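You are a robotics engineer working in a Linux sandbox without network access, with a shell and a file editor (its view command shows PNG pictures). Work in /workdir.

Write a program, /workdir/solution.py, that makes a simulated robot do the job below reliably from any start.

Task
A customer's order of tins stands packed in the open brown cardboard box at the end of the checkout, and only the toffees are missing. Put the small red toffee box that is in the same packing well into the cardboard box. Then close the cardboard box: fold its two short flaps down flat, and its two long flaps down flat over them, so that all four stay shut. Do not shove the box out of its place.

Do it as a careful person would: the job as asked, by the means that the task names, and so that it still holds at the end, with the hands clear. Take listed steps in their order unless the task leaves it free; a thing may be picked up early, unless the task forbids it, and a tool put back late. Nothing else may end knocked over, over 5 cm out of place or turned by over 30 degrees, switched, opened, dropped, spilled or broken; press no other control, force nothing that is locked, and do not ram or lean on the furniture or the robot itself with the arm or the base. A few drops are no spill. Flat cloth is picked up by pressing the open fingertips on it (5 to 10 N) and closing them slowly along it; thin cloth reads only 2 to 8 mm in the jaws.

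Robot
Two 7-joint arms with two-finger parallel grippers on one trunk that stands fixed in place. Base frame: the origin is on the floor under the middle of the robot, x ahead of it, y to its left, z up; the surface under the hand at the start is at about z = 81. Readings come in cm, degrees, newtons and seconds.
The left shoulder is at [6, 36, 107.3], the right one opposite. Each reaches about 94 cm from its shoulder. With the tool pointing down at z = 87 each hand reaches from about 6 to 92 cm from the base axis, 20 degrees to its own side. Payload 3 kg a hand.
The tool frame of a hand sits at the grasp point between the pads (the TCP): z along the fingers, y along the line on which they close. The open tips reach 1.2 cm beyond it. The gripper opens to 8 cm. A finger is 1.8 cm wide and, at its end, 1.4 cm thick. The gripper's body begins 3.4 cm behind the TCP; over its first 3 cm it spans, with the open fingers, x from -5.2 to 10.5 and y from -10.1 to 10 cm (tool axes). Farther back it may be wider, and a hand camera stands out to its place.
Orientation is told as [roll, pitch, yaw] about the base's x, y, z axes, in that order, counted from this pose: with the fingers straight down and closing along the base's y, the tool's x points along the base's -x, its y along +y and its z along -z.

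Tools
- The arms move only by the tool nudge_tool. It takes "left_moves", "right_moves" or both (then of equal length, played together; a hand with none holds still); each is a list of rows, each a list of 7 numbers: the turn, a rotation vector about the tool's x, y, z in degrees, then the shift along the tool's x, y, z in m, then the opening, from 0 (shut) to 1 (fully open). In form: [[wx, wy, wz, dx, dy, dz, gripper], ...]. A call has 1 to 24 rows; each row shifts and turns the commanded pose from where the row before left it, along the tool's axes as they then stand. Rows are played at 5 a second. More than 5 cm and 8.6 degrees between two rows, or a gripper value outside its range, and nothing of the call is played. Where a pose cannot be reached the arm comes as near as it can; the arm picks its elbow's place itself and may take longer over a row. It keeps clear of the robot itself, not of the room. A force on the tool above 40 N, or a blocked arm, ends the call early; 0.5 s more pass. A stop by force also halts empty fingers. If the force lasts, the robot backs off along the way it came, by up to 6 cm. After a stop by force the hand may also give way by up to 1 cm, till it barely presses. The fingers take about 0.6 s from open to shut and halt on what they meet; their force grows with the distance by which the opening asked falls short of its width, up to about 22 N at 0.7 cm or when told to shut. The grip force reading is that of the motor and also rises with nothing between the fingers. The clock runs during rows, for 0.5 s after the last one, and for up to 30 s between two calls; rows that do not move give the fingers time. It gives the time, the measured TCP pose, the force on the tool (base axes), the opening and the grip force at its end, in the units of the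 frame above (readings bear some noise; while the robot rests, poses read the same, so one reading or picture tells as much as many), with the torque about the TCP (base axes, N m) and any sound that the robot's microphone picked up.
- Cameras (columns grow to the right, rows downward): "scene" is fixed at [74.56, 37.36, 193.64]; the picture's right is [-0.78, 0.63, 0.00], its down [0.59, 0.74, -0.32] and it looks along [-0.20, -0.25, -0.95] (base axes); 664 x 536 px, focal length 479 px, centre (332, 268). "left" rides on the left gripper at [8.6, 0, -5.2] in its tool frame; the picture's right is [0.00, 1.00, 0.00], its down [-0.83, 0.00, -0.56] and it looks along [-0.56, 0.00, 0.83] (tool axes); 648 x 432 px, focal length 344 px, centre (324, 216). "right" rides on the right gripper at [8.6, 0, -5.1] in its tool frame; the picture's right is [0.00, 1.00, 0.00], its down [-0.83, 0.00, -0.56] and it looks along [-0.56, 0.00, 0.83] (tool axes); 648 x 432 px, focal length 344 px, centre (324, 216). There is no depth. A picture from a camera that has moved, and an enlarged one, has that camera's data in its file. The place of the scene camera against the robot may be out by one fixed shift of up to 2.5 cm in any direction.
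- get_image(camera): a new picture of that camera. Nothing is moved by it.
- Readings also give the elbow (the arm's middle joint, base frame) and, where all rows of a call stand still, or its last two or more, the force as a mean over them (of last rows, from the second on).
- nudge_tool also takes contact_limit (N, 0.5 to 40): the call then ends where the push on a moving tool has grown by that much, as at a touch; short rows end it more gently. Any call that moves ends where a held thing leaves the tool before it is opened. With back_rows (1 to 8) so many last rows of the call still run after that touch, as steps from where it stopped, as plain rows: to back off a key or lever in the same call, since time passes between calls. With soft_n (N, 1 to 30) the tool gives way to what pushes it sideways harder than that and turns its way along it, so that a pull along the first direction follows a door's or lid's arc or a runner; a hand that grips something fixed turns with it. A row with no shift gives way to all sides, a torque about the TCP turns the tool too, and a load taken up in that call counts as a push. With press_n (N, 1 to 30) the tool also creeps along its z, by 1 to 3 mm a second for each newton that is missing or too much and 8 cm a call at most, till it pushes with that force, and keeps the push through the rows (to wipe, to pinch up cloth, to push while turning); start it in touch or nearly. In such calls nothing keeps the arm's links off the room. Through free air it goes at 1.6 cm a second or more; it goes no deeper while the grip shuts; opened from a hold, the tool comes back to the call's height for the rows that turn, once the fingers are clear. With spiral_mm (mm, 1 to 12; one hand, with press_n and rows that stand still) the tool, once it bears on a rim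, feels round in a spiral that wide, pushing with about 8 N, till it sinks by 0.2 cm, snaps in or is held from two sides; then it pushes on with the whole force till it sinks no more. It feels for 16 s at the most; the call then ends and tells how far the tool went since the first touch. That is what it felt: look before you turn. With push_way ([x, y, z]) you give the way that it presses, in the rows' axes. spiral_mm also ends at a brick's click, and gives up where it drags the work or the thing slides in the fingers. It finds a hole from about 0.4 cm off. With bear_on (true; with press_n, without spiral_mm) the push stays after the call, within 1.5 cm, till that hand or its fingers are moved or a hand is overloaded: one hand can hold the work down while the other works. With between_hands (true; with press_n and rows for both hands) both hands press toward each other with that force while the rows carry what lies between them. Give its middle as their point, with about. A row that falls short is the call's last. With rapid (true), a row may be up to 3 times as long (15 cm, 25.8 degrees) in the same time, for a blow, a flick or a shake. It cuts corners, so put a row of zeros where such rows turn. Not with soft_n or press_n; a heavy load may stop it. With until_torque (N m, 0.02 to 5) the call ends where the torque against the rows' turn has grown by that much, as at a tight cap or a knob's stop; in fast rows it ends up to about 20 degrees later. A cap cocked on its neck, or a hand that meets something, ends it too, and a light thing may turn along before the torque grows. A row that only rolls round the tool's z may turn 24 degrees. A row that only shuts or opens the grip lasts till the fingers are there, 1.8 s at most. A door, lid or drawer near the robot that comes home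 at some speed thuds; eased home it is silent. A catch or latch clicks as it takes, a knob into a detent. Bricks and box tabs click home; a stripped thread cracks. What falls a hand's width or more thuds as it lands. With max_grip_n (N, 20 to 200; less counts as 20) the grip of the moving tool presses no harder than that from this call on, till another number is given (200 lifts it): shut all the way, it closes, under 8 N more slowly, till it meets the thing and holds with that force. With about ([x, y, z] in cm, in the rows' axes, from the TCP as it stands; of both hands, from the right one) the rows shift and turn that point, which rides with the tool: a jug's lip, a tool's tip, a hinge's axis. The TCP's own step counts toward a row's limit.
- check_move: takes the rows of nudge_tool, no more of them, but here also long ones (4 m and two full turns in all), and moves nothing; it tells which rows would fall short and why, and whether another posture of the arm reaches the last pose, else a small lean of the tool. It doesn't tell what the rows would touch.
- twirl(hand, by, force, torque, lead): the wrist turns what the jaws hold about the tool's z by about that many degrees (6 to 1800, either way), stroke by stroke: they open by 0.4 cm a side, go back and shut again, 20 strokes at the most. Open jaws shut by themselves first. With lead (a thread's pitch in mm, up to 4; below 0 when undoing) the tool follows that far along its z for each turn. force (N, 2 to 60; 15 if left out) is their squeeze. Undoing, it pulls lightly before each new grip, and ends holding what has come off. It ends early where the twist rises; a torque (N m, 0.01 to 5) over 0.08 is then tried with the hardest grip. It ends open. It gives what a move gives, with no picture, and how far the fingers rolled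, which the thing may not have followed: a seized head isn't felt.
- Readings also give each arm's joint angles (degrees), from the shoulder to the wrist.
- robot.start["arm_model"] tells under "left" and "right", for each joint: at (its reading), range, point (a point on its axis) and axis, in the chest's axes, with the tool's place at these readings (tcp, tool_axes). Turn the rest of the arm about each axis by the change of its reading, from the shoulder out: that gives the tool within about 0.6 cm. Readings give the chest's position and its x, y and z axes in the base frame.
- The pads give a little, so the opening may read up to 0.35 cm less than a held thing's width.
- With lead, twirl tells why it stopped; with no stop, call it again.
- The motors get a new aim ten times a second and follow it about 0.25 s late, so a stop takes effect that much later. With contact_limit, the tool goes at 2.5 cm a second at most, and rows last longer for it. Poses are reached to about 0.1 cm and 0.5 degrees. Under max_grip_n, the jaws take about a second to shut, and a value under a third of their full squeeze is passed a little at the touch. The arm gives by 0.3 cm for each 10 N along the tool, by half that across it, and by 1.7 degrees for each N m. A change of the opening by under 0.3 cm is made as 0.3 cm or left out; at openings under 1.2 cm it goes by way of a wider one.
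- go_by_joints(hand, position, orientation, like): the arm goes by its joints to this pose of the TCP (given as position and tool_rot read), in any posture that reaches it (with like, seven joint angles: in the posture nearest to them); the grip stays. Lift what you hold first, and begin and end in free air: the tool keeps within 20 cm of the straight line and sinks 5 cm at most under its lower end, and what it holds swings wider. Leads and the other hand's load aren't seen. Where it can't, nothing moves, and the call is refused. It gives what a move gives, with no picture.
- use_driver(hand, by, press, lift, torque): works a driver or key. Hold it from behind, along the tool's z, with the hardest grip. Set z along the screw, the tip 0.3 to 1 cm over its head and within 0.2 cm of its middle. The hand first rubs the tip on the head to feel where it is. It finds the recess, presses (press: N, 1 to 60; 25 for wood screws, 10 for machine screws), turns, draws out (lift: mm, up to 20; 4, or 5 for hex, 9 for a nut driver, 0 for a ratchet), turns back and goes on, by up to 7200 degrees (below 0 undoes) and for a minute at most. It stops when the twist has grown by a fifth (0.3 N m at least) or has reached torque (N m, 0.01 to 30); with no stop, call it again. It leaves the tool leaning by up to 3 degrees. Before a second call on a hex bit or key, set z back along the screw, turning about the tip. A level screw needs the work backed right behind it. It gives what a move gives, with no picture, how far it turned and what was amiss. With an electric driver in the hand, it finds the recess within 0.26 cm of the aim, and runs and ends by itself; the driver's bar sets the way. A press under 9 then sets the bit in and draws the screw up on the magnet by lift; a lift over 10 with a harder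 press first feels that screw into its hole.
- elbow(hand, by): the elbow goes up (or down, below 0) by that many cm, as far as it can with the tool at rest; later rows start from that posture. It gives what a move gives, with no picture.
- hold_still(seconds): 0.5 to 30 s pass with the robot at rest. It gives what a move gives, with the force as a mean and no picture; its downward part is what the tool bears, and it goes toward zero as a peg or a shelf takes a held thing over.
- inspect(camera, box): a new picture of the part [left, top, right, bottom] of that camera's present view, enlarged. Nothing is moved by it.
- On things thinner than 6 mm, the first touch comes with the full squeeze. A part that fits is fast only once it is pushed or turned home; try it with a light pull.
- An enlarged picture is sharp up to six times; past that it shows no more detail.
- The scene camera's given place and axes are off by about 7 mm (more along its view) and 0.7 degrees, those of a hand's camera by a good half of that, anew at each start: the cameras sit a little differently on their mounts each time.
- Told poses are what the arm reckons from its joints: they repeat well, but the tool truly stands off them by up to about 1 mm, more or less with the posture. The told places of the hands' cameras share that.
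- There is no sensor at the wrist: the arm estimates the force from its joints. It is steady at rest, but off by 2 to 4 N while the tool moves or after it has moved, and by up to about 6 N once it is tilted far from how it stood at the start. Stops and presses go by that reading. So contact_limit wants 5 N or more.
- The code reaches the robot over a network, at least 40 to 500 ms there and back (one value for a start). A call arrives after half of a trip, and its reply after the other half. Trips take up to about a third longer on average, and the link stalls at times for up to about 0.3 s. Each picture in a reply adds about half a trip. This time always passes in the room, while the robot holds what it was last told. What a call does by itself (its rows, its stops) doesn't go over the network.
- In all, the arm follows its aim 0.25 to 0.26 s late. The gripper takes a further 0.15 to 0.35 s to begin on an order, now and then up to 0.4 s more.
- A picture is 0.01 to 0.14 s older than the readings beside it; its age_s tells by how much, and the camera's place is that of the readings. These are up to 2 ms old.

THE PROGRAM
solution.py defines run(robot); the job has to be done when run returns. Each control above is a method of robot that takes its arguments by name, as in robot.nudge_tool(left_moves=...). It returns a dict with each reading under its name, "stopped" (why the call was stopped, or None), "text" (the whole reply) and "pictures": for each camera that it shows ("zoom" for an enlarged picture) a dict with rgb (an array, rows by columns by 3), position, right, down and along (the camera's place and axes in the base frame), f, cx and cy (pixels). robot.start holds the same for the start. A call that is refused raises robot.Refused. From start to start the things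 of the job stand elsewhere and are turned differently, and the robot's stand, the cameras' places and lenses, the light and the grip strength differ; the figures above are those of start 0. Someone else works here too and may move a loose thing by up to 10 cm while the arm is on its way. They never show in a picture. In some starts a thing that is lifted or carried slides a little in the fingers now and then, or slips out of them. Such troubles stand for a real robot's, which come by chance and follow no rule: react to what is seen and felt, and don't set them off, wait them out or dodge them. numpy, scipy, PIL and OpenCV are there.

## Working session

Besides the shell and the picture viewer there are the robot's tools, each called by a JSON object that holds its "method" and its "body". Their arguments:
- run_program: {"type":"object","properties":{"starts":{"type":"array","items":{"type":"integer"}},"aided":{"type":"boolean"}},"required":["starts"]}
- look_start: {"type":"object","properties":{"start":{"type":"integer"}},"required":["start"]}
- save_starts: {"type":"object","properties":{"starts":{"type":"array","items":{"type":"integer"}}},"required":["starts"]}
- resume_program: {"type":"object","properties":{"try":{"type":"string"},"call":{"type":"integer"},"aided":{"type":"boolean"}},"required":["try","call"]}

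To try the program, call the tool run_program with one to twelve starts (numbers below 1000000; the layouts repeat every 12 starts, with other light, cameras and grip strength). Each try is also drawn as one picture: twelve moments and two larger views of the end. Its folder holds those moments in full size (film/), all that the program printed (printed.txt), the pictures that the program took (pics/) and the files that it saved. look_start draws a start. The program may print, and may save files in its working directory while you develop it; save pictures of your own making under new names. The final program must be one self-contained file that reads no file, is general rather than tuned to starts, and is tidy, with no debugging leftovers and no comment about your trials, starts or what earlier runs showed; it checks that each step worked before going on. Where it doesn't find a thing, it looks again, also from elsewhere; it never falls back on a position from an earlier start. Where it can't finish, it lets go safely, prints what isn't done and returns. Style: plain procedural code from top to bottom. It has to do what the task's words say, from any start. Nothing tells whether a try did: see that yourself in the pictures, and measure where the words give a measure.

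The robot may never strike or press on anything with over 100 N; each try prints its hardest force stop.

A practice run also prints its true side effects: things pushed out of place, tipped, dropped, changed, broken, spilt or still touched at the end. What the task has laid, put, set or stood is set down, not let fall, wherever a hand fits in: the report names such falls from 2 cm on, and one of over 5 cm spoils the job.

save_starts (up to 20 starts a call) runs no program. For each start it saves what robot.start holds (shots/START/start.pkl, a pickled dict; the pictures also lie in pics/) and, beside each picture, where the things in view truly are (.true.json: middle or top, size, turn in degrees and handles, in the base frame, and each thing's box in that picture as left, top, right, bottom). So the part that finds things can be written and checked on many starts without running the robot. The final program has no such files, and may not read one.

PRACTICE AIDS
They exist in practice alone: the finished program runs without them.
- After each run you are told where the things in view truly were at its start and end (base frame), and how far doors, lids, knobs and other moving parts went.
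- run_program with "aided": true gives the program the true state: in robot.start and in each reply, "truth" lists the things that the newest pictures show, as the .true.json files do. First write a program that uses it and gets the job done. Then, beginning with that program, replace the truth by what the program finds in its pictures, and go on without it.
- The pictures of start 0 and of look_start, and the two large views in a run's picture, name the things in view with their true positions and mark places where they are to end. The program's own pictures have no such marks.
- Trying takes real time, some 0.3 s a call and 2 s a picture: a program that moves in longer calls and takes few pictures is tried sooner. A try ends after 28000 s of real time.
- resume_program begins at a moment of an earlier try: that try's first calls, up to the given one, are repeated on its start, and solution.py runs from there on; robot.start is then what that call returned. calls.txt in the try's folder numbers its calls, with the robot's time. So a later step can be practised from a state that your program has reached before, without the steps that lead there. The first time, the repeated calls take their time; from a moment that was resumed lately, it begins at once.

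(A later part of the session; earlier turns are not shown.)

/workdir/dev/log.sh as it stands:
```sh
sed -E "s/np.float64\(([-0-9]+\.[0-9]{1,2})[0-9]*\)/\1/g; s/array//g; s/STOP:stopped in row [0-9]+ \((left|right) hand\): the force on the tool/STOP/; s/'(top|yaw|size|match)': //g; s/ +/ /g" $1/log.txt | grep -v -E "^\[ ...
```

{"method": "run_program", "body": {"starts": [50,54,55,56,60,61,63,65,66,67,68,69], "aided": true}}

```text
start 50: the program ran to its end; ended at 272 s after 95 calls; force stops 0; side effects: mints tipped; mints was pushed out of place; picture: runs/032_start50/film.png
truly, at the start (base frame, cm): toffee box middle [60.1, -19.3, 87.0], turned -44.0 degrees; cardboard box middle [65.7, 14.3, 92.3], turned -5.0 degrees; sixth cardboard box right flap middle [84.9, 12.6, 110.6], turned to 5.0 degrees (shut -90.0, open 60.0); sixth cardboard box left flap middle [46.2, 16.1, 110.5], turned to 7.0 degrees (shut -90.0, open 60.0); sixth cardboard box front flap middle [64.4, 0.0, 111.0], turned to 6.0 degrees (shut -90.0, open 60.0); sixth cardboard box back flap middle [67.0, 28.5, 111.0], turned to 4.0 degrees (shut -90.0, open 60.0)
truly, at the end (base frame, cm): toffee box middle [66.2, 14.1, 87.6], turned 25.0 degrees; cardboard box middle [65.7, 14.3, 92.3], turned -5.0 degrees; sixth cardboard box right flap middle [84.9, 12.6, 110.6], turned to 5.0 degrees (shut -90.0, open 60.0); sixth cardboard box left flap middle [46.2, 16.1, 110.5], turned to 7.0 degrees (shut -90.0, open 60.0); sixth cardboard box front flap middle [64.4, 0.0, 111.0], turned to 6.0 degrees (shut -90.0, open 60.0); sixth cardboard box back flap middle [67.0, 28.5, 111.0], turned to 4.0 degrees (shut -90.0, open 60.0)
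truly, parts that move: sixth cardboard box right flap turns from -90 (shut) to 60 (open) degrees: 5 at the start, 5 to 5 on the way, 5 at the end; sixth cardboard box left flap turns from -90 (shut) to 60 (open) degrees: 7 at the start, 7 to 7 on the way, 7 at the end; sixth cardboard box front flap turns from -90 (shut) to 60 (open) degrees: 6 at the start, 6 to 6 on the way, 6 at the end; sixth cardboard box back flap turns from -90 (shut) to 60 (open) degrees: 4 at the start, 4 to 4 on the way, 4 at the end; lane eight printer lid turns from 0 (shut) to 105 (open) degrees: -0 at the start, -0 to -0 on the way, -0 at the end
The toffee box is packed and the carton is shut.

start 54: the program ran to its end; ended at 337 s after 122 calls; force stops 1, the hardest at 40 N; side effects: none; picture: runs/032_start54/film.png
truly, at the start (base frame, cm): toffee box middle [55.5, -32.9, 87.0], turned 102.0 degrees; cardboard box middle [64.0, 1.6, 92.3], turned -1.0 degrees; sixth cardboard box right flap middle [83.3, 1.2, 110.6], turned to 5.0 degrees (shut -90.0, open 60.0); sixth cardboard box left flap middle [44.5, 2.1, 110.5], turned to 7.0 degrees (shut -90.0, open 60.0); sixth cardboard box front flap middle [63.6, -12.8, 111.0], turned to 6.0 degrees (shut -90.0, open 60.0); sixth cardboard box back flap middle [64.3, 15.8, 111.0], turned to 4.0 degrees (shut -90.0, open 60.0); folded carrier middle [51.1, -53.3, 108.9], turned -2.0 degrees
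truly, at the end (base frame, cm): toffee box middle [63.4, -1.5, 87.6], turned 59.0 degrees; cardboard box middle [64.0, 1.6, 92.3], turned -1.0 degrees; sixth cardboard box right flap middle [83.3, 1.2, 110.6], turned to 5.0 degrees (shut -90.0, open 60.0); sixth cardboard box left flap middle [41.0, 2.2, 109.1], turned to 38.6 degrees (shut -90.0, open 60.0); sixth cardboard box front flap middle [63.6, -12.8, 111.0], turned to 6.0 degrees (shut -90.0, open 60.0); sixth cardboard box back flap middle [64.3, 15.8, 111.0], turned to 4.0 degrees (shut -90.0, open 60.0)
truly, parts that move: sixth cardboard box right flap turns from -90 (shut) to 60 (open) degrees: 5 at the start, 5 to 5 on the way, 5 at the end; sixth cardboard box left flap turns from -90 (shut) to 60 (open) degrees: 7 at the start, 7 to 38.6 on the way, 38.6 at the end; sixth cardboard box front flap turns from -90 (shut) to 60 (open) degrees: 6 at the start, 6 to 6 on the way, 6 at the end; sixth cardboard box back flap turns from -90 (shut) to 60 (open) degrees: 4 at the start, 4 to 4 on the way, 4 at the end; lane eight printer lid turns from 0 (shut) to 105 (open) degrees: -0 at the start, -0 to -0 on the way, -0 at the end
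The toffee box is packed and the carton is shut.

start 55: the program ran to its end; ended at 256 s after 92 calls; force stops 0; side effects: none; picture: runs/032_start55/film.png
truly, at the start (base frame, cm): toffee box middle [43.3, -30.4, 87.0], turned 120.0 degrees; cardboard box middle [64.3, -4.4, 92.3], turned -4.0 degrees; sixth cardboard box right flap middle [83.6, -5.7, 110.6], turned to 5.0 degrees (shut -90.0, open 60.0); sixth cardboard box left flap middle [44.8, -3.0, 110.5], turned to 7.0 degrees (shut -90.0, open 60.0); sixth cardboard box front flap middle [63.3, -18.7, 111.0], turned to 6.0 degrees (shut -90.0, open 60.0); sixth cardboard box back flap middle [65.3, 9.8, 111.0], turned to 4.0 degrees (shut -90.0, open 60.0); folded carrier middle [49.1, -56.2, 108.9], turned -4.0 degrees; folded carrier middle [49.0, -58.1, 108.9], turned -4.0 degrees; folded carrier middle [48.8, -60.0, 108.9], turned -4.0 degrees; folded carrier middle [48.7, -61.9, 108.9], turned -4.0 degrees
truly, at the end (base frame, cm): toffee box middle [64.5, -7.1, 87.6], turned -64.0 degrees; cardboard box middle [64.3, -4.4, 92.3], turned -4.0 degrees; sixth cardboard box right flap middle [83.6, -5.7, 110.6], turned to 5.0 degrees (shut -90.0, open 60.0); sixth cardboard box left flap middle [41.7, -2.8, 109.4], turned to 35.0 degrees (shut -90.0, open 60.0); sixth cardboard box front flap middle [63.3, -18.7, 111.0], turned to 6.0 degrees (shut -90.0, open 60.0); sixth cardboard box back flap middle [65.3, 9.8, 111.0], turned to 4.0 degrees (shut -90.0, open 60.0)
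truly, parts that move: sixth cardboard box right flap turns from -90 (shut) to 60 (open) degrees: 5 at the start, 5 to 5 on the way, 5 at the end; sixth cardboard box left flap turns from -90 (shut) to 60 (open) degrees: 7 at the start, 7 to 35 on the way, 35 at the end; sixth cardboard box front flap turns from -90 (shut) to 60 (open) degrees: 6 at the start, 6 to 6 on the way, 6 at the end; sixth cardboard box back flap turns from -90 (shut) to 60 (open) degrees: 4 at the start, 4 to 4 on the way, 4 at the end
The toffee box is packed and the carton is shut.

start 56: the program ran to its end; ended at 255 s after 97 calls; force stops 0; side effects: none; picture: runs/032_start56/film.png
truly, at the start (base frame, cm): toffee box middle [42.5, -30.1, 87.0], turned 41.0 degrees; cardboard box middle [63.7, -10.2, 92.3], turned -7.0 degrees; sixth cardboard box right flap middle [82.8, -12.5, 110.6], turned to 5.0 degrees (shut -90.0, open 60.0); sixth cardboard box left flap middle [44.3, -7.9, 110.5], turned to 7.0 degrees (shut -90.0, open 60.0); sixth cardboard box front flap middle [62.0, -24.5, 111.0], turned to 6.0 degrees (shut -90.0, open 60.0); sixth cardboard box back flap middle [65.4, 3.9, 111.0], turned to 4.0 degrees (shut -90.0, open 60.0); folded carrier middle [46.3, -59.1, 108.9], turned -7.0 degrees
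truly, at the end (base frame, cm): toffee box middle [65.0, -10.5, 87.6], turned -37.0 degrees; cardboard box middle [63.7, -10.2, 92.3], turned -7.0 degrees; sixth cardboard box right flap middle [82.8, -12.5, 110.6], turned to 5.0 degrees (shut -90.0, open 60.0); sixth cardboard box left flap middle [39.9, -7.3, 108.1], turned to 50.3 degrees (shut -90.0, open 60.0); sixth cardboard box front flap middle [62.0, -24.5, 111.0], turned to 6.0 degrees (shut -90.0, open 60.0); sixth cardboard box back flap middle [65.4, 3.9, 111.0], turned to 4.0 degrees (shut -90.0, open 60.0)
truly, parts that move: sixth cardboard box right flap turns from -90 (shut) to 60 (open) degrees: 5 at the start, 5 to 5 on the way, 5 at the end; sixth cardboard box left flap turns from -90 (shut) to 60 (open) degrees: 7 at the start, 7 to 50.3 on the way, 50.3 at the end; sixth cardboard box front flap turns from -90 (shut) to 60 (open) degrees: 6 at the start, 6 to 6 on the way, 6 at the end; sixth cardboard box back flap turns from -90 (shut) to 60 (open) degrees: 4 at the start, 4 to 4 on the way, 4 at the end; lane eight printer lid turns from 0 (shut) to 105 (open) degrees: -0 at the start, -0 to -0 on the way, -0 at the end
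The toffee box is packed and the carton is shut.

start 60: the program ran to its end; ended at 244 s after 87 calls; force stops 0; side effects: none; picture: runs/032_start60/film.png
truly, at the start (base frame, cm): toffee box middle [62.0, 2.0, 87.0], turned 153.0 degrees; cardboard box middle [66.1, 27.3, 92.3], turned 2.0 degrees; sixth cardboard box right flap middle [85.4, 28.0, 110.6], turned to 5.0 degrees (shut -90.0, open 60.0); sixth cardboard box left flap middle [46.6, 26.6, 110.5], turned to 7.0 degrees (shut -90.0, open 60.0); sixth cardboard box front flap middle [66.7, 12.9, 111.0], turned to 6.0 degrees (shut -90.0, open 60.0); sixth cardboard box back flap middle [65.6, 41.5, 111.0], turned to 4.0 degrees (shut -90.0, open 60.0)
truly, at the end (base frame, cm): toffee box middle [66.1, 26.9, 87.6], turned 2.0 degrees; cardboard box middle [66.1, 27.3, 92.3], turned 2.0 degrees; sixth cardboard box right flap middle [85.4, 28.0, 110.6], turned to 5.0 degrees (shut -90.0, open 60.0); sixth cardboard box left flap middle [46.6, 26.6, 110.5], turned to 7.0 degrees (shut -90.0, open 60.0); sixth cardboard box front flap middle [66.7, 12.9, 111.0], turned to 6.0 degrees (shut -90.0, open 60.0); sixth cardboard box back flap middle [65.6, 41.5, 111.0], turned to 4.0 degrees (shut -90.0, open 60.0)
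truly, parts that move: sixth cardboard box right flap turns from -90 (shut) to 60 (open) degrees: 5 at the start, 5 to 5 on the way, 5 at the end; sixth cardboard box left flap turns from -90 (shut) to 60 (open) degrees: 7 at the start, 7 to 7 on the way, 7 at the end; sixth cardboard box front flap turns from -90 (shut) to 60 (open) degrees: 6 at the start, 6 to 6 on the way, 6 at the end; sixth cardboard box back flap turns from -90 (shut) to 60 (open) degrees: 4 at the start, 4 to 4 on the way, 4 at the end
The toffee box is packed and the carton is shut.

start 61: the program ran to its end; ended at 273 s after 94 calls; force stops 1, the hardest at 40 N; side effects: none; picture: runs/032_start61/film.png
truly, at the start (base frame, cm): toffee box middle [59.4, -15.5, 87.0], turned 165.0 degrees; cardboard box middle [67.4, 9.1, 92.3], turned -5.0 degrees; sixth cardboard box right flap middle [86.6, 7.4, 110.6], turned to 5.0 degrees (shut -90.0, open 60.0); sixth cardboard box left flap middle [47.9, 10.9, 110.5], turned to 7.0 degrees (shut -90.0, open 60.0); sixth cardboard box front flap middle [66.1, -5.2, 111.0], turned to 6.0 degrees (shut -90.0, open 60.0); sixth cardboard box back flap middle [68.7, 23.2, 111.0], turned to 4.0 degrees (shut -90.0, open 60.0)
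truly, at the end (base frame, cm): toffee box middle [67.2, 9.2, 87.6], turned -35.0 degrees; cardboard box middle [67.4, 9.2, 92.3], turned -5.0 degrees; sixth cardboard box right flap middle [86.6, 7.4, 110.6], turned to 5.0 degrees (shut -90.0, open 60.0); sixth cardboard box left flap middle [44.6, 11.2, 109.2], turned to 37.2 degrees (shut -90.0, open 60.0); sixth cardboard box front flap middle [66.1, -5.2, 111.0], turned to 6.0 degrees (shut -90.0, open 60.0); sixth cardboard box back flap middle [68.7, 23.3, 111.0], turned to 4.0 degrees (shut -90.0, open 60.0)
truly, parts that move: sixth cardboard box right flap turns from -90 (shut) to 60 (open) degrees: 5 at the start, 5 to 5 on the way, 5 at the end; sixth cardboard box left flap turns from -90 (shut) to 60 (open) degrees: 7 at the start, 7 to 37.2 on the way, 37.2 at the end; sixth cardboard box front flap turns from -90 (shut) to 60 (open) degrees: 6 at the start, 6 to 6 on the way, 6 at the end; sixth cardboard box back flap turns from -90 (shut) to 60 (open) degrees: 4 at the start, 4 to 4 on the way, 4 at the end
The toffee box is packed and the carton is shut.

start 63: the program ran to its end; ended at 58 s after 19 calls; force stops 0; side effects: none; picture: runs/032_start63/film.png
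truly, at the start (base frame, cm): toffee box middle [54.3, -14.0, 87.0], turned -101.0 degrees; cardboard box middle [67.6, 16.7, 92.3], turned 5.0 degrees; sixth cardboard box right flap middle [86.8, 18.4, 110.6], turned to 5.0 degrees (shut -90.0, open 60.0); sixth cardboard box left flap middle [48.1, 15.0, 110.5], turned to 7.0 degrees (shut -90.0, open 60.0); sixth cardboard box front flap middle [68.8, 2.4, 111.0], turned to 6.0 degrees (shut -90.0, open 60.0); sixth cardboard box back flap middle [66.4, 30.8, 111.0], turned to 4.0 degrees (shut -90.0, open 60.0); bean tin middle [53.9, 23.6, 87.1], turned 5.0 degrees
truly, at the end (base frame, cm): toffee box middle [61.5, -14.2, 82.6], turned -92.0 degrees; cardboard box middle [67.6, 16.7, 92.3], turned 5.0 degrees; sixth cardboard box right flap middle [86.8, 18.4, 110.6], turned to 5.0 degrees (shut -90.0, open 60.0); sixth cardboard box left flap middle [48.1, 15.0, 110.5], turned to 7.0 degrees (shut -90.0, open 60.0); sixth cardboard box front flap middle [68.8, 2.4, 111.0], turned to 6.0 degrees (shut -90.0, open 60.0); sixth cardboard box back flap middle [66.4, 30.8, 111.0], turned to 4.0 degrees (shut -90.0, open 60.0)
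truly, parts that move: sixth cardboard box right flap turns from -90 (shut) to 60 (open) degrees: 5 at the start, 5 to 5 on the way, 5 at the end; sixth cardboard box left flap turns from -90 (shut) to 60 (open) degrees: 7 at the start, 7 to 7 on the way, 7 at the end; sixth cardboard box front flap turns from -90 (shut) to 60 (open) degrees: 6 at the start, 6 to 6 on the way, 6 at the end; sixth cardboard box back flap turns from -90 (shut) to 60 (open) degrees: 4 at the start, 4 to 4 on the way, 4 at the end
Not done: packing the toffee box and closing the carton; no arm has room to take the toffee box into the carton.

start 65: the program ran to its end; ended at 171 s after 59 calls; force stops 0; side effects: none; picture: runs/032_start65/film.png
truly, at the start (base frame, cm): toffee box middle [48.0, -13.0, 87.0], turned -112.0 degrees; cardboard box middle [70.4, 6.6, 92.3], turned -7.0 degrees; sixth cardboard box right flap middle [89.5, 4.3, 110.6], turned to 5.0 degrees (shut -90.0, open 60.0); sixth cardboard box left flap middle [51.0, 8.9, 110.5], turned to 7.0 degrees (shut -90.0, open 60.0); sixth cardboard box front flap middle [68.7, -7.7, 111.0], turned to 6.0 degrees (shut -90.0, open 60.0); sixth cardboard box back flap middle [72.0, 20.7, 111.0], turned to 4.0 degrees (shut -90.0, open 60.0)
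truly, at the end (base frame, cm): toffee box middle [74.0, 5.4, 87.6], turned -37.0 degrees; cardboard box middle [70.4, 6.6, 92.3], turned -7.0 degrees; sixth cardboard box right flap middle [89.5, 4.3, 110.6], turned to 5.0 degrees (shut -90.0, open 60.0); sixth cardboard box left flap middle [47.8, 9.3, 109.3], turned to 35.9 degrees (shut -90.0, open 60.0); sixth cardboard box front flap middle [68.7, -7.7, 111.0], turned to 6.0 degrees (shut -90.0, open 60.0); sixth cardboard box back flap middle [72.0, 20.7, 111.0], turned to 4.0 degrees (shut -90.0, open 60.0)
truly, parts that move: sixth cardboard box right flap turns from -90 (shut) to 60 (open) degrees: 5 at the start, 5 to 5 on the way, 5 at the end; sixth cardboard box left flap turns from -90 (shut) to 60 (open) degrees: 7 at the start, 7 to 35.9 on the way, 35.9 at the end; sixth cardboard box front flap turns from -90 (shut) to 60 (open) degrees: 6 at the start, 6 to 6 on the way, 6 at the end; sixth cardboard box back flap turns from -90 (shut) to 60 (open) degrees: 4 at the start, 4 to 4 on the way, 4 at the end
The toffee box is packed and the carton is shut.

start 66: the program ran to its end; ended at 477 s after 177 calls; force stops 2, the hardest at 48 N; side effects: none; picture: runs/032_start66/film.png
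truly, at the start (base frame, cm): toffee box middle [55.5, -32.9, 87.0], turned 102.0 degrees; cardboard box middle [64.0, 1.6, 92.3], turned -1.0 degrees; sixth cardboard box right flap middle [83.3, 1.2, 110.6], turned to 5.0 degrees (shut -90.0, open 60.0); sixth cardboard box left flap middle [44.5, 2.1, 110.5], turned to 7.0 degrees (shut -90.0, open 60.0); sixth cardboard box front flap middle [63.6, -12.8, 111.0], turned to 6.0 degrees (shut -90.0, open 60.0); sixth cardboard box back flap middle [64.3, 15.8, 111.0], turned to 4.0 degrees (shut -90.0, open 60.0); bean tin middle [51.2, 9.9, 87.1], turned -1.0 degrees
truly, at the end (base frame, cm): toffee box middle [56.2, -29.0, 82.5], turned -123.0 degrees; cardboard box middle [64.0, 1.6, 92.3], turned -1.0 degrees; sixth cardboard box right flap middle [83.3, 1.2, 110.6], turned to 5.0 degrees (shut -90.0, open 60.0); sixth cardboard box left flap middle [41.3, 2.2, 109.3], turned to 35.6 degrees (shut -90.0, open 60.0); sixth cardboard box front flap middle [63.6, -12.8, 111.0], turned to 6.0 degrees (shut -90.0, open 60.0); sixth cardboard box back flap middle [64.3, 15.8, 111.0], turned to 4.0 degrees (shut -90.0, open 60.0)
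truly, parts that move: sixth cardboard box right flap turns from -90 (shut) to 60 (open) degrees: 5 at the start, 5 to 5 on the way, 5 at the end; sixth cardboard box left flap turns from -90 (shut) to 60 (open) degrees: 7 at the start, 7 to 35.6 on the way, 35.6 at the end; sixth cardboard box front flap turns from -90 (shut) to 60 (open) degrees: 6 at the start, 6 to 6 on the way, 6 at the end; sixth cardboard box back flap turns from -90 (shut) to 60 (open) degrees: 4 at the start, 4 to 4 on the way, 4 at the end; lane eight printer lid turns from 0 (shut) to 105 (open) degrees: -0 at the start, -0 to -0 on the way, -0 at the end; lane eight paper feed key slides from 0 (shut) to 4 (open) mm: -0 at the start, -0 to -0 on the way, -0 at the end
Not done: packing the toffee box and closing the carton; the toffee box could not be brought into the carton.

start 67: the program ran to its end; ended at 91 s after 37 calls; force stops 0; side effects: toffee was dropped, not set down; toffee box was let fall 41 cm into its place; picture: runs/032_start67/film.png
truly, at the start (base frame, cm): toffee box middle [43.3, -30.5, 87.0], turned 120.0 degrees; cardboard box middle [64.3, -4.4, 92.3], turned -4.0 degrees; sixth cardboard box right flap middle [83.6, -5.8, 110.6], turned to 5.0 degrees (shut -90.0, open 60.0); sixth cardboard box left flap middle [44.8, -3.0, 110.5], turned to 7.0 degrees (shut -90.0, open 60.0); sixth cardboard box front flap middle [63.3, -18.8, 111.0], turned to 6.0 degrees (shut -90.0, open 60.0); sixth cardboard box back flap middle [65.3, 9.7, 111.0], turned to 4.0 degrees (shut -90.0, open 60.0); folded carrier middle [49.1, -56.2, 108.9], turned -4.0 degrees; folded carrier middle [48.9, -58.1, 108.9], turned -4.0 degrees
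truly, at the end (base frame, cm): toffee box middle [35.3, -19.0, 85.0], turned -152.0 degrees; cardboard box middle [64.3, -4.4, 92.3], turned -4.0 degrees; sixth cardboard box right flap middle [83.6, -5.8, 110.6], turned to 5.0 degrees (shut -90.0, open 60.0); sixth cardboard box left flap middle [41.6, -2.8, 109.3], turned to 36.5 degrees (shut -90.0, open 60.0); sixth cardboard box front flap middle [63.3, -18.8, 111.0], turned to 6.0 degrees (shut -90.0, open 60.0); sixth cardboard box back flap middle [65.3, 9.7, 111.0], turned to 4.0 degrees (shut -90.0, open 60.0)
truly, parts that move: sixth cardboard box right flap turns from -90 (shut) to 60 (open) degrees: 5 at the start, 5 to 5 on the way, 5 at the end; sixth cardboard box left flap turns from -90 (shut) to 60 (open) degrees: 7 at the start, 7 to 36.5 on the way, 36.5 at the end; sixth cardboard box front flap turns from -90 (shut) to 60 (open) degrees: 6 at the start, 6 to 6 on the way, 6 at the end; sixth cardboard box back flap turns from -90 (shut) to 60 (open) degrees: 4 at the start, 4 to 4 on the way, 4 at the end
Not done: packing the toffee box and closing the carton; no arm has room to reach the toffee box.

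start 68: the program ran to its end; ended at 373 s after 142 calls; force stops 2, the hardest at 40 N; side effects: none; picture: runs/032_start68/film.png
truly, at the start (base frame, cm): toffee box middle [42.5, -30.1, 87.0], turned 41.0 degrees; cardboard box middle [63.7, -10.2, 92.3], turned -7.0 degrees; sixth cardboard box right flap middle [82.8, -12.5, 110.6], turned to 5.0 degrees (shut -90.0, open 60.0); sixth cardboard box left flap middle [44.3, -7.9, 110.5], turned to 7.0 degrees (shut -90.0, open 60.0); sixth cardboard box front flap middle [62.0, -24.5, 111.0], turned to 6.0 degrees (shut -90.0, open 60.0); sixth cardboard box back flap middle [65.4, 3.9, 111.0], turned to 4.0 degrees (shut -90.0, open 60.0); folded carrier middle [46.3, -59.1, 108.9], turned -7.0 degrees; folded carrier middle [46.0, -60.9, 108.9], turned -7.0 degrees; folded carrier middle [45.8, -62.8, 108.9], turned -7.0 degrees
truly, at the end (base frame, cm): toffee box middle [53.4, -39.2, 82.6], turned 53.0 degrees; cardboard box middle [63.7, -10.2, 92.3], turned -7.0 degrees; sixth cardboard box right flap middle [82.8, -12.5, 110.6], turned to 5.0 degrees (shut -90.0, open 60.0); sixth cardboard box left flap middle [39.7, -7.3, 107.9], turned to 52.6 degrees (shut -90.0, open 60.0); sixth cardboard box front flap middle [62.0, -24.5, 111.0], turned to 6.0 degrees (shut -90.0, open 60.0); sixth cardboard box back flap middle [65.4, 3.9, 111.0], turned to 4.0 degrees (shut -90.0, open 60.0)
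truly, parts that move: sixth cardboard box right flap turns from -90 (shut) to 60 (open) degrees: 5 at the start, 5 to 5 on the way, 5 at the end; sixth cardboard box left flap turns from -90 (shut) to 60 (open) degrees: 7 at the start, 7 to 52.6 on the way, 52.6 at the end; sixth cardboard box front flap turns from -90 (shut) to 60 (open) degrees: 6 at the start, 6 to 6 on the way, 6 at the end; sixth cardboard box back flap turns from -90 (shut) to 60 (open) degrees: 4 at the start, 4 to 4 on the way, 4 at the end
Not done: packing the toffee box and closing the carton; the toffee box could not be brought into the carton.

start 69: the program ran to its end; ended at 296 s after 108 calls; force stops 0; side effects: none; picture: runs/032_start69/film.png
truly, at the start (base frame, cm): toffee box middle [65.7, -21.2, 87.0], turned 109.0 degrees; cardboard box middle [72.7, 1.0, 92.3], turned -4.0 degrees; sixth cardboard box right flap middle [92.0, -0.3, 110.6], turned to 5.0 degrees (shut -90.0, open 60.0); sixth cardboard box left flap middle [53.2, 2.3, 110.5], turned to 7.0 degrees (shut -90.0, open 60.0); sixth cardboard box front flap middle [71.7, -13.4, 111.0], turned to 6.0 degrees (shut -90.0, open 60.0); sixth cardboard box back flap middle [73.7, 15.1, 111.0], turned to 4.0 degrees (shut -90.0, open 60.0)
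truly, at the end (base frame, cm): toffee box middle [70.0, 2.2, 87.6], turned 176.0 degrees; cardboard box middle [72.7, 1.0, 92.3], turned -4.0 degrees; sixth cardboard box right flap middle [92.0, -0.3, 110.6], turned to 5.0 degrees (shut -90.0, open 60.0); sixth cardboard box left flap middle [48.6, 2.7, 107.9], turned to 52.8 degrees (shut -90.0, open 60.0); sixth cardboard box front flap middle [71.7, -13.4, 111.0], turned to 6.0 degrees (shut -90.0, open 60.0); sixth cardboard box back flap middle [73.7, 15.1, 111.0], turned to 4.0 degrees (shut -90.0, open 60.0)
truly, parts that move: sixth cardboard box right flap turns from -90 (shut) to 60 (open) degrees: 5 at the start, 5 to 5 on the way, 5 at the end; sixth cardboard box left flap turns from -90 (shut) to 60 (open) degrees: 7 at the start, 7 to 52.8 on the way, 52.8 at the end; sixth cardboard box front flap turns from -90 (shut) to 60 (open) degrees: 6 at the start, 6 to 6 on the way, 6 at the end; sixth cardboard box back flap turns from -90 (shut) to 60 (open) degrees: 4 at the start, 4 to 4 on the way, 4 at the end; lane eight printer lid turns from 0 (shut) to 105 (open) degrees: -0 at the start, -0 to -0 on the way, -0 at the end
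The toffee box is packed and the carton is shut.
```

```bash
cd /workdir && for s in 50 63 66 67; do echo "=== $s"; bash dev/log.sh runs/032_start$s | cut -c1-150 | grep -v "first look"; done; grep -c "left the tool" runs/032*/log.txt | tr '\n' ' '
```

```text
=== 50
[5] survey | C[65.7 14.3 -5.2 7. 5. 6. 4. ] T[60.1, -19.3, 87.0] y-44.0 t0 [66.1 13.9 -4.8 6.3 6.4 5.6 4.2] 0.89
[11] toffees {([ 60.6, -19.3, 93. ]), 132.84, ([ 8. , 3.2, 12. ]), 0.74}
[11] pack hand=left aside=6.3 room=2.4 score=2.4 18 hand=left score=2.7 room=3.2 cant=0.0
[30] near l [ 60.7 -18.3 103. ] F[ 0.4 -0.3 -0.5] w8.0 {([ 60.5, -19.3, 93. ]), 137.81, ([ 8. , 3.2, 12. ]), 0.76}
[40] grip l [ 60.4 -19.3 91. ] F[-0.2 -1.3 -1.5] w3.16
[42] up l [ 60.4 -19.3 94. ] F[-0.6 -1.5 -3.4] w3.16 T[60.2, -19.2, 90.0] y-42.0 t1
[46] stop l [ 60.8 -17.1 122.1] F[-0.8 0. -0.9] w1.44 T[74.1, -17.0, 83.9] y-87.0 t90 STOP:stopped in row 18 (left hand): the held thing left the tool
[48] lifted l [ 60.8 -17.2 133. ] F[-0.7 -0.5 -0.2] w0.0
[62] toffees {([ 74.8, -17.1, 84.2]), 184.97, ([12. , 8. , 3.2]), 0.84}
[62] pack room=-inf None 
[62] slide [ 56.5 -16.1 81. ] 0 hand=right score=2.8 room=5.6
[89] stop r [ 74.8 -17.3 87.9] F[ 1.2 -0.4 1.4] w4.0 STOP changed
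[89] touch r [ 74.8 -17.3 87.9] F[ 1.2 -0.4 1.4] w4.0 STOP changed
[97] slid r [ 56.3 -16.1 85.4] F[0.1 3.9 5.7] w3.98 T[60.2, -17.2, 82.6] y-81.0 t90
[113] toffees {([ 60.7, -17.1, 84.2]), 8.35, ([12. , 8. , 3.2]), 0.74}
[113] pack room=-inf None 
[113] slide [ 56.5 -16. 81. ] 0 hand=right score=2.8 room=5.7
[142] touch r [ 60.7 -16.7 85.5] F[-0.5 0.7 2.8] w4.0 STOP change
[145] slid r [ 56.6 -15.7 85.4] F[ 1.2 -2.5 6.7] w4.0 T[56.1, -16.2, 82.6] y-81.0 t90
[162] toffees {([ 56.7, -16.1, 84.2]), 188.19, ([12. , 8. , 3.2]), 0.74}
[162] pack hand=left aside=6.7 room=2.5 score=2.4 18 hand=right score=3.0 room=3.7 cant=0.0
[182] near r [ 56.6 -16. 97.2] F[ 0.4 0.2 -0.8] w8.0 {([ 55.9, -16.1, 84.2]), 10.30, ([12. , 8. , 3.2]), 0.94}
[196] wedge r [ 56.9 -17.3 82.7] F[-0.2 -1.7 3.9] w8.0 T[56.4, -17.4, 82.6] y-80.0 t90
[199] grip r [ 56.9 -17.1 82.8] F[-1.3 -1.2 -1.2] w7.88
[200] up r [ 56.9 -17.1 85.8] F[ 0.4 -1.6 -3.8] w7.88 T[56.4, -17.2, 85.8] y-79.0 t89
[207] lifted r [ 57. -16.1 133. ] F[ 0.3 -0.5 -3.3] w7.88 T[56.5, -16.1, 132.9] y-82.0 t89
[207] meet score=2.6 room=10.5 score=2.7 room=13.0
[229] taken l [ 52. 10.2 137.3] F[ 0. -0.5 0.6] w3.16 T[52.1, 6.4, 134.6] y0.0 t55 [-0. -0. 0.]
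[231] drawn l [ 52.1 20.1 144.2] F[ 0.1 -1.3 -1.8] w3.14 T[52.2, 15.9, 141.2] y1.0 t55
[235] set down score=2.7 room=2.5
[256] stop l [66.1 14. 92.8] F[-0.4 -0.7 -2. ] w3.14 T[66.2, 14.0, 87.6] y25.0 t0 STOP changed 
[256] set l [66.1 14. 92.8] F[-0.4 -0.7 -2. ] w3.14 STOP changed [0.1 0. 1.2]
[267] toffees {([66.1, 13.9, 93.6]), 24.28, ([ 8. , 3.2, 12. ]), 0.88}
=== 63
[5] survey | C[67.6 16.7 4.9 7. 5. 6. 4. ] T[54.3, -14.0, 87.0] y-101.0 t0 [67.9 16.6 5.6 6.4 6.4 6.3 4.6] 0.84
[13] toffees {([ 54.8, -13.7, 93. ]), 77.34, ([ 8. , 3.2, 12. ]), 0.83}
[13] pack hand=right aside=6.4 room=-3.0 score=-3.1 -18 hand=right score=3.2 room=7.7 cant=0.0
[13] slide [ 63.9 -14.7 81. ] 0 hand=right score=2.8 room=3.2
[42] touch r [ 54.8 -13.8 94.1] F[ 0.5 -1.9 -1.4] w0.0 STOP change
[47] slid r [ 63.9 -14.7 91.9] F[ 0.3 0.5 -0.3] w0.0 T[61.5, -14.2, 82.6] y-92.0 t90
[56] toffees {([ 62. , -13.4, 84.2]), 172.67, ([12. , 8. , 3.2]), 0.66}
[56] pack hand=right aside=6.4 room=-3.0 score=-3.1 -18 hand=left score=1.5 room=1.7 cant=0.0
=== 66
[4] survey | C[64. 1.6 -1.4 7. 5. 6. 4. ] T[55.5, -32.9, 87.0] y102.0 t0 [64. 1.5 -1.8 7.3 6. 6.1 4.5] 0.91
[12] toffees {([ 55.3, -33.3, 93. ]), 102.52, ([ 8. , 3.2, 12. ]), 0.86}
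[12] pack hand=right aside=36.0 room=3.1 score=2.6 0 hand=right score=3.1 room=6.7 cant=0.0
[12] swing 0 36.0 hand=right score=2.5 room=3.1
[27] arc r [ 34.5 2.5 114.8] F[ 0.4 0.5 -1. ] w8.0 | C[64. 1.6 -1.4 35.6 5. 6. 4. ] [0.1 0. 0. ]
[32] toffees {([ 55.5, -33.3, 93. ]), 102.85, ([ 8. , 3.2, 12. ]), 0.86}
[32] pack hand=right aside=35.4 room=3.1 score=2.6 0 hand=right score=3.1 room=6.7 cant=0.0
[48] near r [ 55.5 -32. 103. ] F[ 0.1 0.8 -1.1] w8.0 {([ 55.6, -32.9, 93. ]), -80.33, ([ 8. , 3.2, 12. ]), 0.80}
[59] grip r [ 55.5 -32.9 91. ] F[-0.7 0.6 -1.1] w3.19
[60] up r [ 55.5 -32.9 94.1] F[ 0.3 0.5 -2.6] w3.19 T[55.5, -32.9, 90.1] y102.0 t0
[65] lifted r [ 55.7 -30.1 132.9] F[-0.5 0.7 -2.8] w3.15 T[55.7, -30.1, 128.9] y103.0 t0
[67] stop r [ 55.6 -30.1 130. ] F[-0.4 2. 0.8] w2.7 T[69.8, -39.6, 85.3] y-112.0 t90 STOP:stopped in row 4 (right hand): the held thing left the tool;
[72] DROPPED r [ 55.6 -30.1 130. ] F[-0.4 1.9 0.8] w8.0 T[69.1, -43.4, 82.6] y-112.0 t90
[84] toffees {([ 69.6, -43.9, 84.2]), 160.88, ([12. , 8. , 3.2]), 0.81}
[84] pack room=-inf None 
[84] slide [ 56.2 -29. 81. ] 0 hand=right score=1.9 room=2.5
[84] travel r [ 31.9 -37.6 148.8] F[-0.5 0.1 -1.6] w8.0 2 4.0
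[117] touch r [ 69.8 -41.3 85.6] F[0.8 1.6 0.1] w4.0 STOP change
[127] slid r [ 56.2 -26.9 85.6] F[ 0.2 -2.4 4.8] w4.03 T[55.8, -29.4, 82.6] y-122.0 t90
[144] toffees {([ 55.9, -29.9, 84.2]), 147.51, ([12. , 8. , 3.2]), 0.86}
[144] pack hand=left aside=35.2 room=3.1 score=2.6 0 hand=right score=3.1 room=4.3 cant=0.0
[164] near r [ 55.8 -29.3 97.3] F[-0.7 2.5 -0.4] w8.0 {([ 54.9, -28.9, 84.2]), 147.86, ([12. , 8. , 3.2]), 0.90}
[177] wedge r [ 55.4 -30.6 82.6] F[-3.9 -0.8 8.9] w8.0 T[55.1, -30.4, 82.6] y-122.0 t90
[180] grip r [ 55.4 -30.6 82.6] F[-1. 1.8 -0.2] w7.83
[183] up r [ 55.4 -30.6 85.6] F[-0.5 0.5 -1.7] w7.77
[184] stop r [ 55.8 -29.7 89. ] F[-0.8 2.2 -2.2] w6.92 T[54.9, -30.7, 82.6] y-122.0 t90 STOP:stopped in row 2 (right hand): the held thing left the to
[189] lifted r [ 55.8 -29.2 133. ] F[-1. 0.6 -1.1] w0.05
[201] toffees {([ 55.1, -31.2, 84.2]), -33.28, ([12. , 8. , 3.2]), 0.84}
[201] pack hand=left aside=35.5 room=3.1 score=2.6 0 hand=right score=3.1 room=4.2 cant=0.0
[220] near r [ 55.1 -30.1 97.3] F[-0.7 1. -0.6] w8.0 {([ 54.2, -30.1, 84.2]), 146.44, ([12. , 8. , 3.2]), 0.88}
[233] stop r [ 54.6 -31.7 85.3] F[-0.9 2.8 2.9] w8.0 T[49.9, -33.1, 82.6] y-123.0 t90 STOP passed 
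[233] wedge r [ 54.6 -31.7 85.3] F[-0.9 2.8 2.9] w8.0 STOP passed 
[236] stop r [ 53.8 -33.1 86.1] F[-2.4 1.5 1. ] w8.0 T[49.9, -33.1, 82.5] y-123.0 t90 STOP changed
[236] grip r [ 53.8 -33.1 86.1] F[-2.4 1.5 1. ] w8.0 STOP changed
[238] up r [ 53.8 -33.1 89.1] F[-0.7 0.6 -1. ] w8.0 T[49.9, -33.1, 82.6] y-123.0 t90
[243] lifted r [ 55. -29.5 133. ] F[-0.7 0.5 -1.2] w8.0
[254] toffees {([ 49.7, -33.7, 84.2]), -32.61, ([12. , 8. , 3.2]), 0.80}
[254] pack room=-inf None 
[254] slide [ 56.2 -29. 81. ] 0 hand=right score=2.6 room=3.2
[284] touch r [ 49.8 -31.1 85.5] F[ 1. -0.4 0.3] w3.99 STOP change
[289] slid r [ 56.3 -26.7 85.5] F[ 0.1 -5.6 9.3] w4.0 T[56.3, -28.7, 82.5] y-123.0 t90
[306] toffees {([ 56.3, -29.3, 84.2]), -34.14, ([12. , 8. , 3.2]), 0.87}
[306] pack hand=left aside=35.3 room=3.1 score=2.6 0 hand=right score=3.1 room=4.1 cant=0.0
[325] near r [ 56.3 -29.2 97.2] F[-0.9 1.8 -0.3] w8.0 {([ 55.5, -28.3, 84.2]), -34.18, ([12. , 8. , 3.2]), 0.91}
[339] wedge r [ 56. -29.9 85.5] F[-0.3 1.6 23.4] w8.0
[348] stop r [ 56.4 -29. 84.6] F[ 0. 0.6 -2. ] w8.0 T[56.2, -28.8, 82.7] y-123.0 t89 STOP passed 
[348] wedge r [ 56.4 -29. 84.6] F[ 0. 0.6 -2. ] w8.0 STOP passed 
[358] wedge r [ 56. -30. 85.5] F[-2.7 1.7 23.4] w7.96 T[56.3, -29.4, 82.5] y-124.0 t90
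[369] wedge r [ 56.5 -29. 82.8] F[-0.3 0.5 4.4] w8.0 T[56.6, -29.0, 82.5] y-124.0 t90
[371] grip r [ 56.5 -29. 82.9] F[ 0.8 1.4 -0.6] w7.83 T[56.5, -29.0, 82.5] y-124.0 t90
[373] up r [ 56.5 -29. 85.8] F[-1.9 1.3 -2.1] w7.83 T[56.6, -29.0, 85.5] y-124.0 t90
[376] stop r [ 56.3 -29.1 105.4] F[ 0.4 1. -0.5] w6.96 T[56.3, -28.8, 82.5] y-123.0 t90 STOP:stopped in row 11 (right hand): the held thing left the t
[379] lifted r [ 56.4 -29.2 133. ] F[-1.1 0.7 -0.5] w0.21
[391] toffees {([ 56.3, -29.3, 84.2]), 147.42, ([12. , 8. , 3.2]), 0.87}
[391] pack hand=left aside=35.2 room=3.1 score=2.6 0 hand=right score=3.1 room=4.2 cant=0.0
[410] near r [ 56.5 -29.2 97.3] F[-0.7 2.6 0.2] w7.96 {([ 55.2, -28.3, 84.2]), 147.43, ([12. , 8. , 3.2]), 0.92}
[450] wedge r [ 56. -30. 85.5] F[-0.4 3.4 23.5] w8.0
[459] wedge r [ 56.5 -29.1 83. ] F[-1.6 3.3 4.4] w8.0
[462] grip r [ 56.5 -29.1 82.9] F[-1.7 2.4 0. ] w7.83
[464] up r [ 56.5 -29.1 85.8] F[-1.1 2.4 -2.4] w7.83 T[56.3, -28.9, 85.5] y-123.0 t90
[465] stop r [ 56.4 -29.2 96.5] F[-3.4 0.1 -1.5] w6.57 T[56.2, -29.0, 82.5] y-123.0 t90 STOP:stopped in row 6 (right hand): the held thing left the to
[470] lifted r [ 56.4 -29.2 132.9] F[-1.1 2.3 -1. ] w0.0
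=== 67
[4] survey | C[64.3 -4.4 -4. 7. 5. 6. 4. ] T[43.3, -30.5, 87.0] y120.0 t0 [64.2 -4.1 -3.7 6.9 6.4 7.7 4.1] 0.91
[13] toffees {([ 43.3, -30.3, 93. ]), -64.83, ([ 8. , 3.2, 12. ]), 0.88}
[13] pack hand=right aside=36.0 room=3.2 score=2.6 0 hand=right score=3.0 room=6.5 cant=0.0
[13] swing 0 36.0 hand=right score=2.5 room=3.1
[29] arc r [ 34.6 -2.2 114.8] F[-0.1 -0.9 0.2] w8.01 | C[64.3 -4.4 -4. 36.5 5. 6. 4. ] [-0.1 -0. 0.1]
[34] toffees {([ 43.3, -30.5, 93. ]), 114.95, ([ 8. , 3.2, 12. ]), 0.88}
[34] pack hand=right aside=36.7 room=3.2 score=2.6 0 hand=right score=3.0 room=6.6 cant=0.0
[52] near r [ 43.2 -31.6 103. ] F[-0.4 -0.3 -0.5] w8.01 {([ 43.2, -31.1, 93. ]), 120.06, ([ 8. , 3.2, 12. ]), 0.85}
[63] grip r [ 43.2 -31. 91.1] F[-0.5 -0.5 -0.1] w3.15 T[43.0, -30.6, 87.0] y120.0 t0
[65] up r [ 43.2 -31. 94.1] F[-1.7 -1. -2.7] w3.15 T[42.9, -30.6, 90.0] y121.0 t1
[70] lifted r [ 43.2 -32.6 133. ] F[ 0.4 -1. -2.1] w3.15 T[43.0, -32.1, 128.9] y115.0 t0
[77] DROPPED r [ 43.2 -32.7 129.9] F[0.5 0.4 0.6] w7.98 T[35.3, -19.0, 85.0] y-152.0 t90
[91] toffees {([ 34.9, -19. , 89. ]), 116.12, ([12. , 3.2, 8. ]), 0.73}
[91] pack room=-inf None 
[91] slide [ 55.5 -34.4 81. ] 16 hand=right score=-3.1 room=-2.3
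runs/032_start50/log.txt:1 runs/032_start54/log.txt:1 runs/032_start55/log.txt:0 runs/032_start56/log.txt:3 runs/032_start60/log.txt:1 runs/032_start61/log.txt:0 runs/032_start63/log.txt:0 runs/032_start65/log.txt:0 runs/032_start66/log.txt:4 runs/032_start67/log.txt:0 runs/032_start68/log.txt:4 runs/032_start69/log.txt:3 
```

```bash
cd /workdir && for s in 68; do echo "=== $s"; bash dev/log.sh runs/032_start$s | cut -c1-150 | grep -v "first look" | tail -n +8; done
```

```text
=== 68
[49] near r [ 42.5 -31. 103. ] F[ 2.4 -0.1 0.5] w8.0 {([ 42.8, -29.8, 93. ]), 41.51, ([ 8. , 3.2, 12. ]), 0.86}
[59] grip r [ 42.8 -29.8 91. ] F[ 0.9 -2. -1. ] w3.15
[61] up r [ 42.7 -29.7 94. ] F[ 1.2 -1.9 -4.4] w3.13 T[42.4, -30.0, 90.0] y41.0 t0
[62] stop r [ 42.5 -31. 100.5] F[ 1.5 0.2 -2.9] w2.67 T[43.3, -30.6, 87.0] y44.0 t0 STOP:stopped in row 5 (right hand): the held thing left the tool;
[66] lifted r [ 42.3 -33.1 133.1] F[ 1.4 -0.2 -1. ] w0.0
[78] toffees {([ 43.4, -30. , 93. ]), 43.80, ([ 8. , 3.2, 12. ]), 0.88}
[78] pack hand=right aside=35.3 room=2.3 score=1.9 0 hand=right score=2.3 room=2.3 cant=0.0
[95] near r [ 43.1 -31.6 103.1] F[ 0.1 -1.5 1. ] w7.98 {([ 43.6, -30.1, 93. ]), 45.11, ([ 8. , 3.2, 12. ]), 0.78}
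[105] grip r [ 43.6 -30.1 91. ] F[-1.1 -0.7 1.3] w3.15 T[43.2, -30.5, 87.0] y45.0 t0
[107] up r [ 43.6 -30.1 94. ] F[ 1. -1.4 -3. ] w3.15 T[43.2, -30.5, 90.0] y45.0 t0
[108] stop r [ 43.4 -31.2 99.4] F[-0.2 -1.5 -0.1] w1.33 T[44.1, -30.8, 87.0] y47.0 t0 STOP:stopped in row 4 (right hand): the held thing left the tool
[112] lifted r [ 43. -33.5 133. ] F[ 1.7 -1.1 -0.3] w0.0
[124] toffees {([ 44.3, -30.2, 93. ]), 47.82, ([ 8. , 3.2, 12. ]), 0.88}
[124] pack hand=right aside=35.5 room=3.2 score=2.6 -18 hand=right score=3.1 room=4.9 cant=0.0
[141] near r [ 44.2 -31.9 103. ] F[1.3 0. 0.5] w7.98 {([ 44.4, -30.4, 93. ]), 46.10, ([ 8. , 3.2, 12. ]), 0.83}
[151] grip r [ 44.4 -30.4 91. ] F[ 0.9 -1. 0.1] w3.13
[153] up r [ 44.4 -30.4 94. ] F[ 1.2 -0.3 -2.3] w3.13 T[44.1, -30.8, 90.0] y46.0 t0
[156] stop r [ 43.8 -33. 110.7] F[ 0.6 -1. -1.5] w2.07 T[51.9, -36.3, 82.6] y53.0 t90 STOP:stopped in row 12 (right hand): the held thing left the too
[158] lifted r [ 43.9 -33.8 133. ] F[ 1.5 -2.1 -1.1] w0.0
[170] toffees {([ 51.8, -35.6, 84.2]), 142.60, ([12. , 8. , 3.2]), 0.78}
[170] pack room=-inf None 
[170] slide [ 53.4 -39.3 81. ] 0 hand=right score=2.6 room=3.0
[199] stop r [ 51.6 -37.4 85.6] F[ 1.2 -2.1 -0.3] w4.0 STOP passed
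[199] touch r [ 51.6 -37.4 85.6] F[ 1.2 -2.1 -0.3] w4.0 STOP passed
[200] stop r [ 52. -37.3 85.6] F[ 0.4 -2.1 -0.8] w4.0 STOP passed 
[200] slid r [ 52. -37.3 85.6] F[ 0.4 -2.1 -0.8] w4.0 STOP passed 
[217] toffees {([ 51.9, -35.5, 84.2]), 142.00, ([12. , 8. , 3.2]), 0.78}
[217] pack room=-inf None 
[217] slide [ 53.4 -39.3 81. ] 0 hand=right score=2.5 room=3.3
[248] touch r [ 51.8 -37.3 85.6] F[ 0.8 -1.3 1.6] w4.0 STOP change
[251] slid r [ 53.2 -41. 85.6] F[1.5 1.2 5.8] w4.0 T[53.1, -39.8, 82.6] y53.0 t90
[268] toffees {([ 53.2, -39.1, 84.2]), 142.61, ([12. , 8. , 3.2]), 0.90}
[268] pack hand=left aside=53.0 room=3.0 score=2.5 0 hand=right score=2.9 room=3.8 cant=0.0
[268] swing 0 53.0 hand=right score=2.5 room=3.4
[283] arc r [ 31.9 -5.9 112.4] F[ 1.4 -0.9 -0.9] w8.0 | C[ 63.7 -10.2 -6.8 52.6 5. 6. 4. ] [0. 0. 0.]
[292] toffees {([ 53.1, -39.1, 84.2]), 143.32, ([12. , 8. , 3.2]), 0.90}
[292] pack hand=left aside=51.3 room=3.0 score=2.5 0 hand=right score=2.9 room=3.9 cant=0.0
[312] near r [ 53.1 -39.1 97.2] F[ 0.6 -1.9 0.3] w8.0 {([ 53.2, -39.9, 84.2]), 142.55, ([12. , 8. , 3.2]), 0.80}
[326] wedge r [ 53.5 -38.6 83. ] F[ 0.3 -1. 5.8] w8.0 T[53.8, -38.8, 82.6] y53.0 t90
[328] grip r [ 53.4 -38.6 82.8] F[ 0.3 -0.8 0.5] w7.84
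[331] up r [ 53.4 -38.6 85.8] F[ 0.5 -0.9 -2.4] w7.8
[336] stop r [ 53.2 -39. 128.3] F[ 2.1 -0.4 0.3] w6.35 T[53.4, -39.2, 82.6] y53.0 t90 STOP:stopped in row 24 (right hand): the held thing left the too
[337] lifted r [ 53.1 -39.2 132.9] F[ 1.1 -1. -0.1] w3.84
[337] meet score=2.7 room=12.7 score=2.7 room=13.6
[337] refused l [ 31.9 37.6 148.7] F[ 0.7 1.2 -1. ] w8.0 2 [ -3.5 -40.2 -4.4 94.1 9.1 110.8 -41.4] [ -0.4 -15. 11.9 95.3 56.6 86. 14.3]
[362] taken l [ 49.9 -1.4 137.3] F[-0.3 -0.1 1.1] w7.98 [0. 0. 0.]
[364] drawn l [ 49.9 8.3 144.2] F[-1.2 -0.1 -0.5] w7.98
```

```bash
cd /workdir && grep -n "max_grip\|BITE =" runs/009_start36/solution.py runs/012_start50/solution.py runs/011_start49/solution.py runs/015_start45/solution.py solution.py; sed -n '/^def pick/,/^def set_down/p' runs/012_start50/solution.py; for s in 50 54 56; do bash dev/log.sh runs/012_start$s | grep -E " grip| lifted| set " | cut -c1-130; done; grep -h "left the tool" runs/032_start68/log.txt | head -2; sed -n 22,32p runs/032_start68/calls.txt
```

```text
runs/009_start36/solution.py:31:BITE = 2.0                             # the TCP goes this far below the top of the toffee box
runs/009_start36/solution.py:557:    set_grip(job, hand, 0, max_grip_n=20)
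runs/012_start50/solution.py:34:BITE = 2.0                             # the TCP goes this far below the top of the toffee box
runs/012_start50/solution.py:848:                width = set_grip(job, hand, 0, max_grip_n=20)
runs/011_start49/solution.py:34:BITE = 2.0                             # the TCP goes this far below the top of the toffee box
runs/011_start49/solution.py:848:                width = set_grip(job, hand, 0, max_grip_n=20)
runs/015_start45/solution.py:34:BITE = 2.0                             # the TCP goes this far below the top of the toffee box
runs/015_start45/solution.py:848:                width = set_grip(job, hand, 0, max_grip_n=20)
solution.py:37:BITE = 2.0                             # the TCP goes this far below the top of the toffee box
solution.py:972:    if astride and abs(set_grip(job, hand, 0, max_grip_n=20) - toffees['size'][1]) > 0.6:
solution.py:1029:        taken = abs(set_grip(job, hand, 0, max_grip_n=20) - UPRIGHT[1]) < 0.6
def pick(job, hand, toffees, plan):
    """Go down, look again, grip the toffee box and lift it. The hand comes back empty if the box is not as expected."""
    positions, rotations = plan['positions'], plan['rotations']
    bring(job, hand, plan['joints'])
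    stopped = move(job, hand, positions[:-4], rotations[:-4], contact_limit=10)
    seen = find_toffees([photograph(job, hand)], job['carton'], [toffees['size']])
    keep(job, 'near')  # DEV
    note(job, ' near', hand, seen)  # DEV
    if seen and not stopped:
        shift, spin = seen['top'] - toffees['top'], (seen['yaw'] - toffees['yaw'] + 90) % 180 - 90
        if np.linalg.norm(shift) < 2.5 and abs(spin) < 20:
            share = np.clip(np.arange(len(positions)) - len(positions) + 5, 0, 2) / 2
            positions, rotations = positions + share[:, None] * shift, turn(UP, share * spin) @ rotations
            if not move(job, hand, positions[-4:], rotations[-4:], contact_limit=7):
                width = set_grip(job, hand, 0, max_grip_n=20)
                note(job, ' grip', hand)  # DEV
                if abs(width - toffees['size'][1]) > 0.6:
                    set_grip(job, hand, 8)
                move(job, hand, positions[-2:-1], rotations[-2:-1], step=0.5)
                note(job, ' up', hand)  # DEV
    retrace(job, hand, positions, rotations)
    note(job, ' lifted', hand)  # DEV


def set_down(job, hand, plan):
[43] grip l [ 60.6 -19.7 91.1] F[ 0.1 -1.1 -0.2] w3.16 | C[65.7 14.3 -5.2 4.9 5. 6. 4. ]
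[49] lifted l [ 60.4 -22.7 132.9] F[-1.5 -1. -3.3] w3.16 T[60.8, -23.3, 128.8] y-45.0 t19
[81] set l [66.1 13.8 91.7] F[-0.3 -0.6 0.9] w3.16 STOP changed [ 0.1 -0.1 0.1]
[65] grip r [ 55.1 -33.3 90.9] F[1.7 1.5 1.4] w3.17 T[55.0, -33.0, 87.0] y102.0 t1
[72] lifted r [ 55.8 -36.6 133. ] F[ 0.1 0.7 -1.9] w3.13 T[55.7, -36.3, 129.0] y91.0 t1
[95] set r [66.3 1.4 91.6] F[-0.3 -0.3 1.9] w3.13 STOP change [-0.1 -0. -0. ]
[66] grip r [ 42.9 -30.4 91. ] F[-0.4 1.4 -0.6] w3.15 T[42.7, -30.4, 87.0] y41.0 t0
[73] lifted r [ 43.1 -33.9 133. ] F[-0.1 1.9 -3. ] w3.15 T[42.9, -34.0, 128.9] y41.0 t1
[98] set r [65. -7.3 91.7] F[-0.3 2.5 -0.7] w3.15 STOP change [0.1 0. 0.1]
[62]   stop r [ 42.5 -31.  100.5] F[ 1.5  0.2 -2.9] w2.67 T[43.3, -30.6, 87.0] y44.0 t0 STOP:stopped in row 5 (right hand): the held thing left the tool;
[108]   stop r [ 43.4 -31.2  99.4] F[-0.2 -1.5 -0.1] w1.33 T[44.1, -30.8, 87.0] y47.0 t0 STOP:stopped in row 4 (right hand): the held thing left the tool;
22 58.9 s nudge_tool
23 60.7 s nudge_tool
24 62.1 s nudge_tool
25 65.9 s nudge_tool
26 68.2 s nudge_tool
27 70.2 s go_by_joints
28 70.3 s get_image
29 70.6 s get_image
30 70.8 s get_image
31 72.5 s nudge_tool
32 75.0 s go_by_joints
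```

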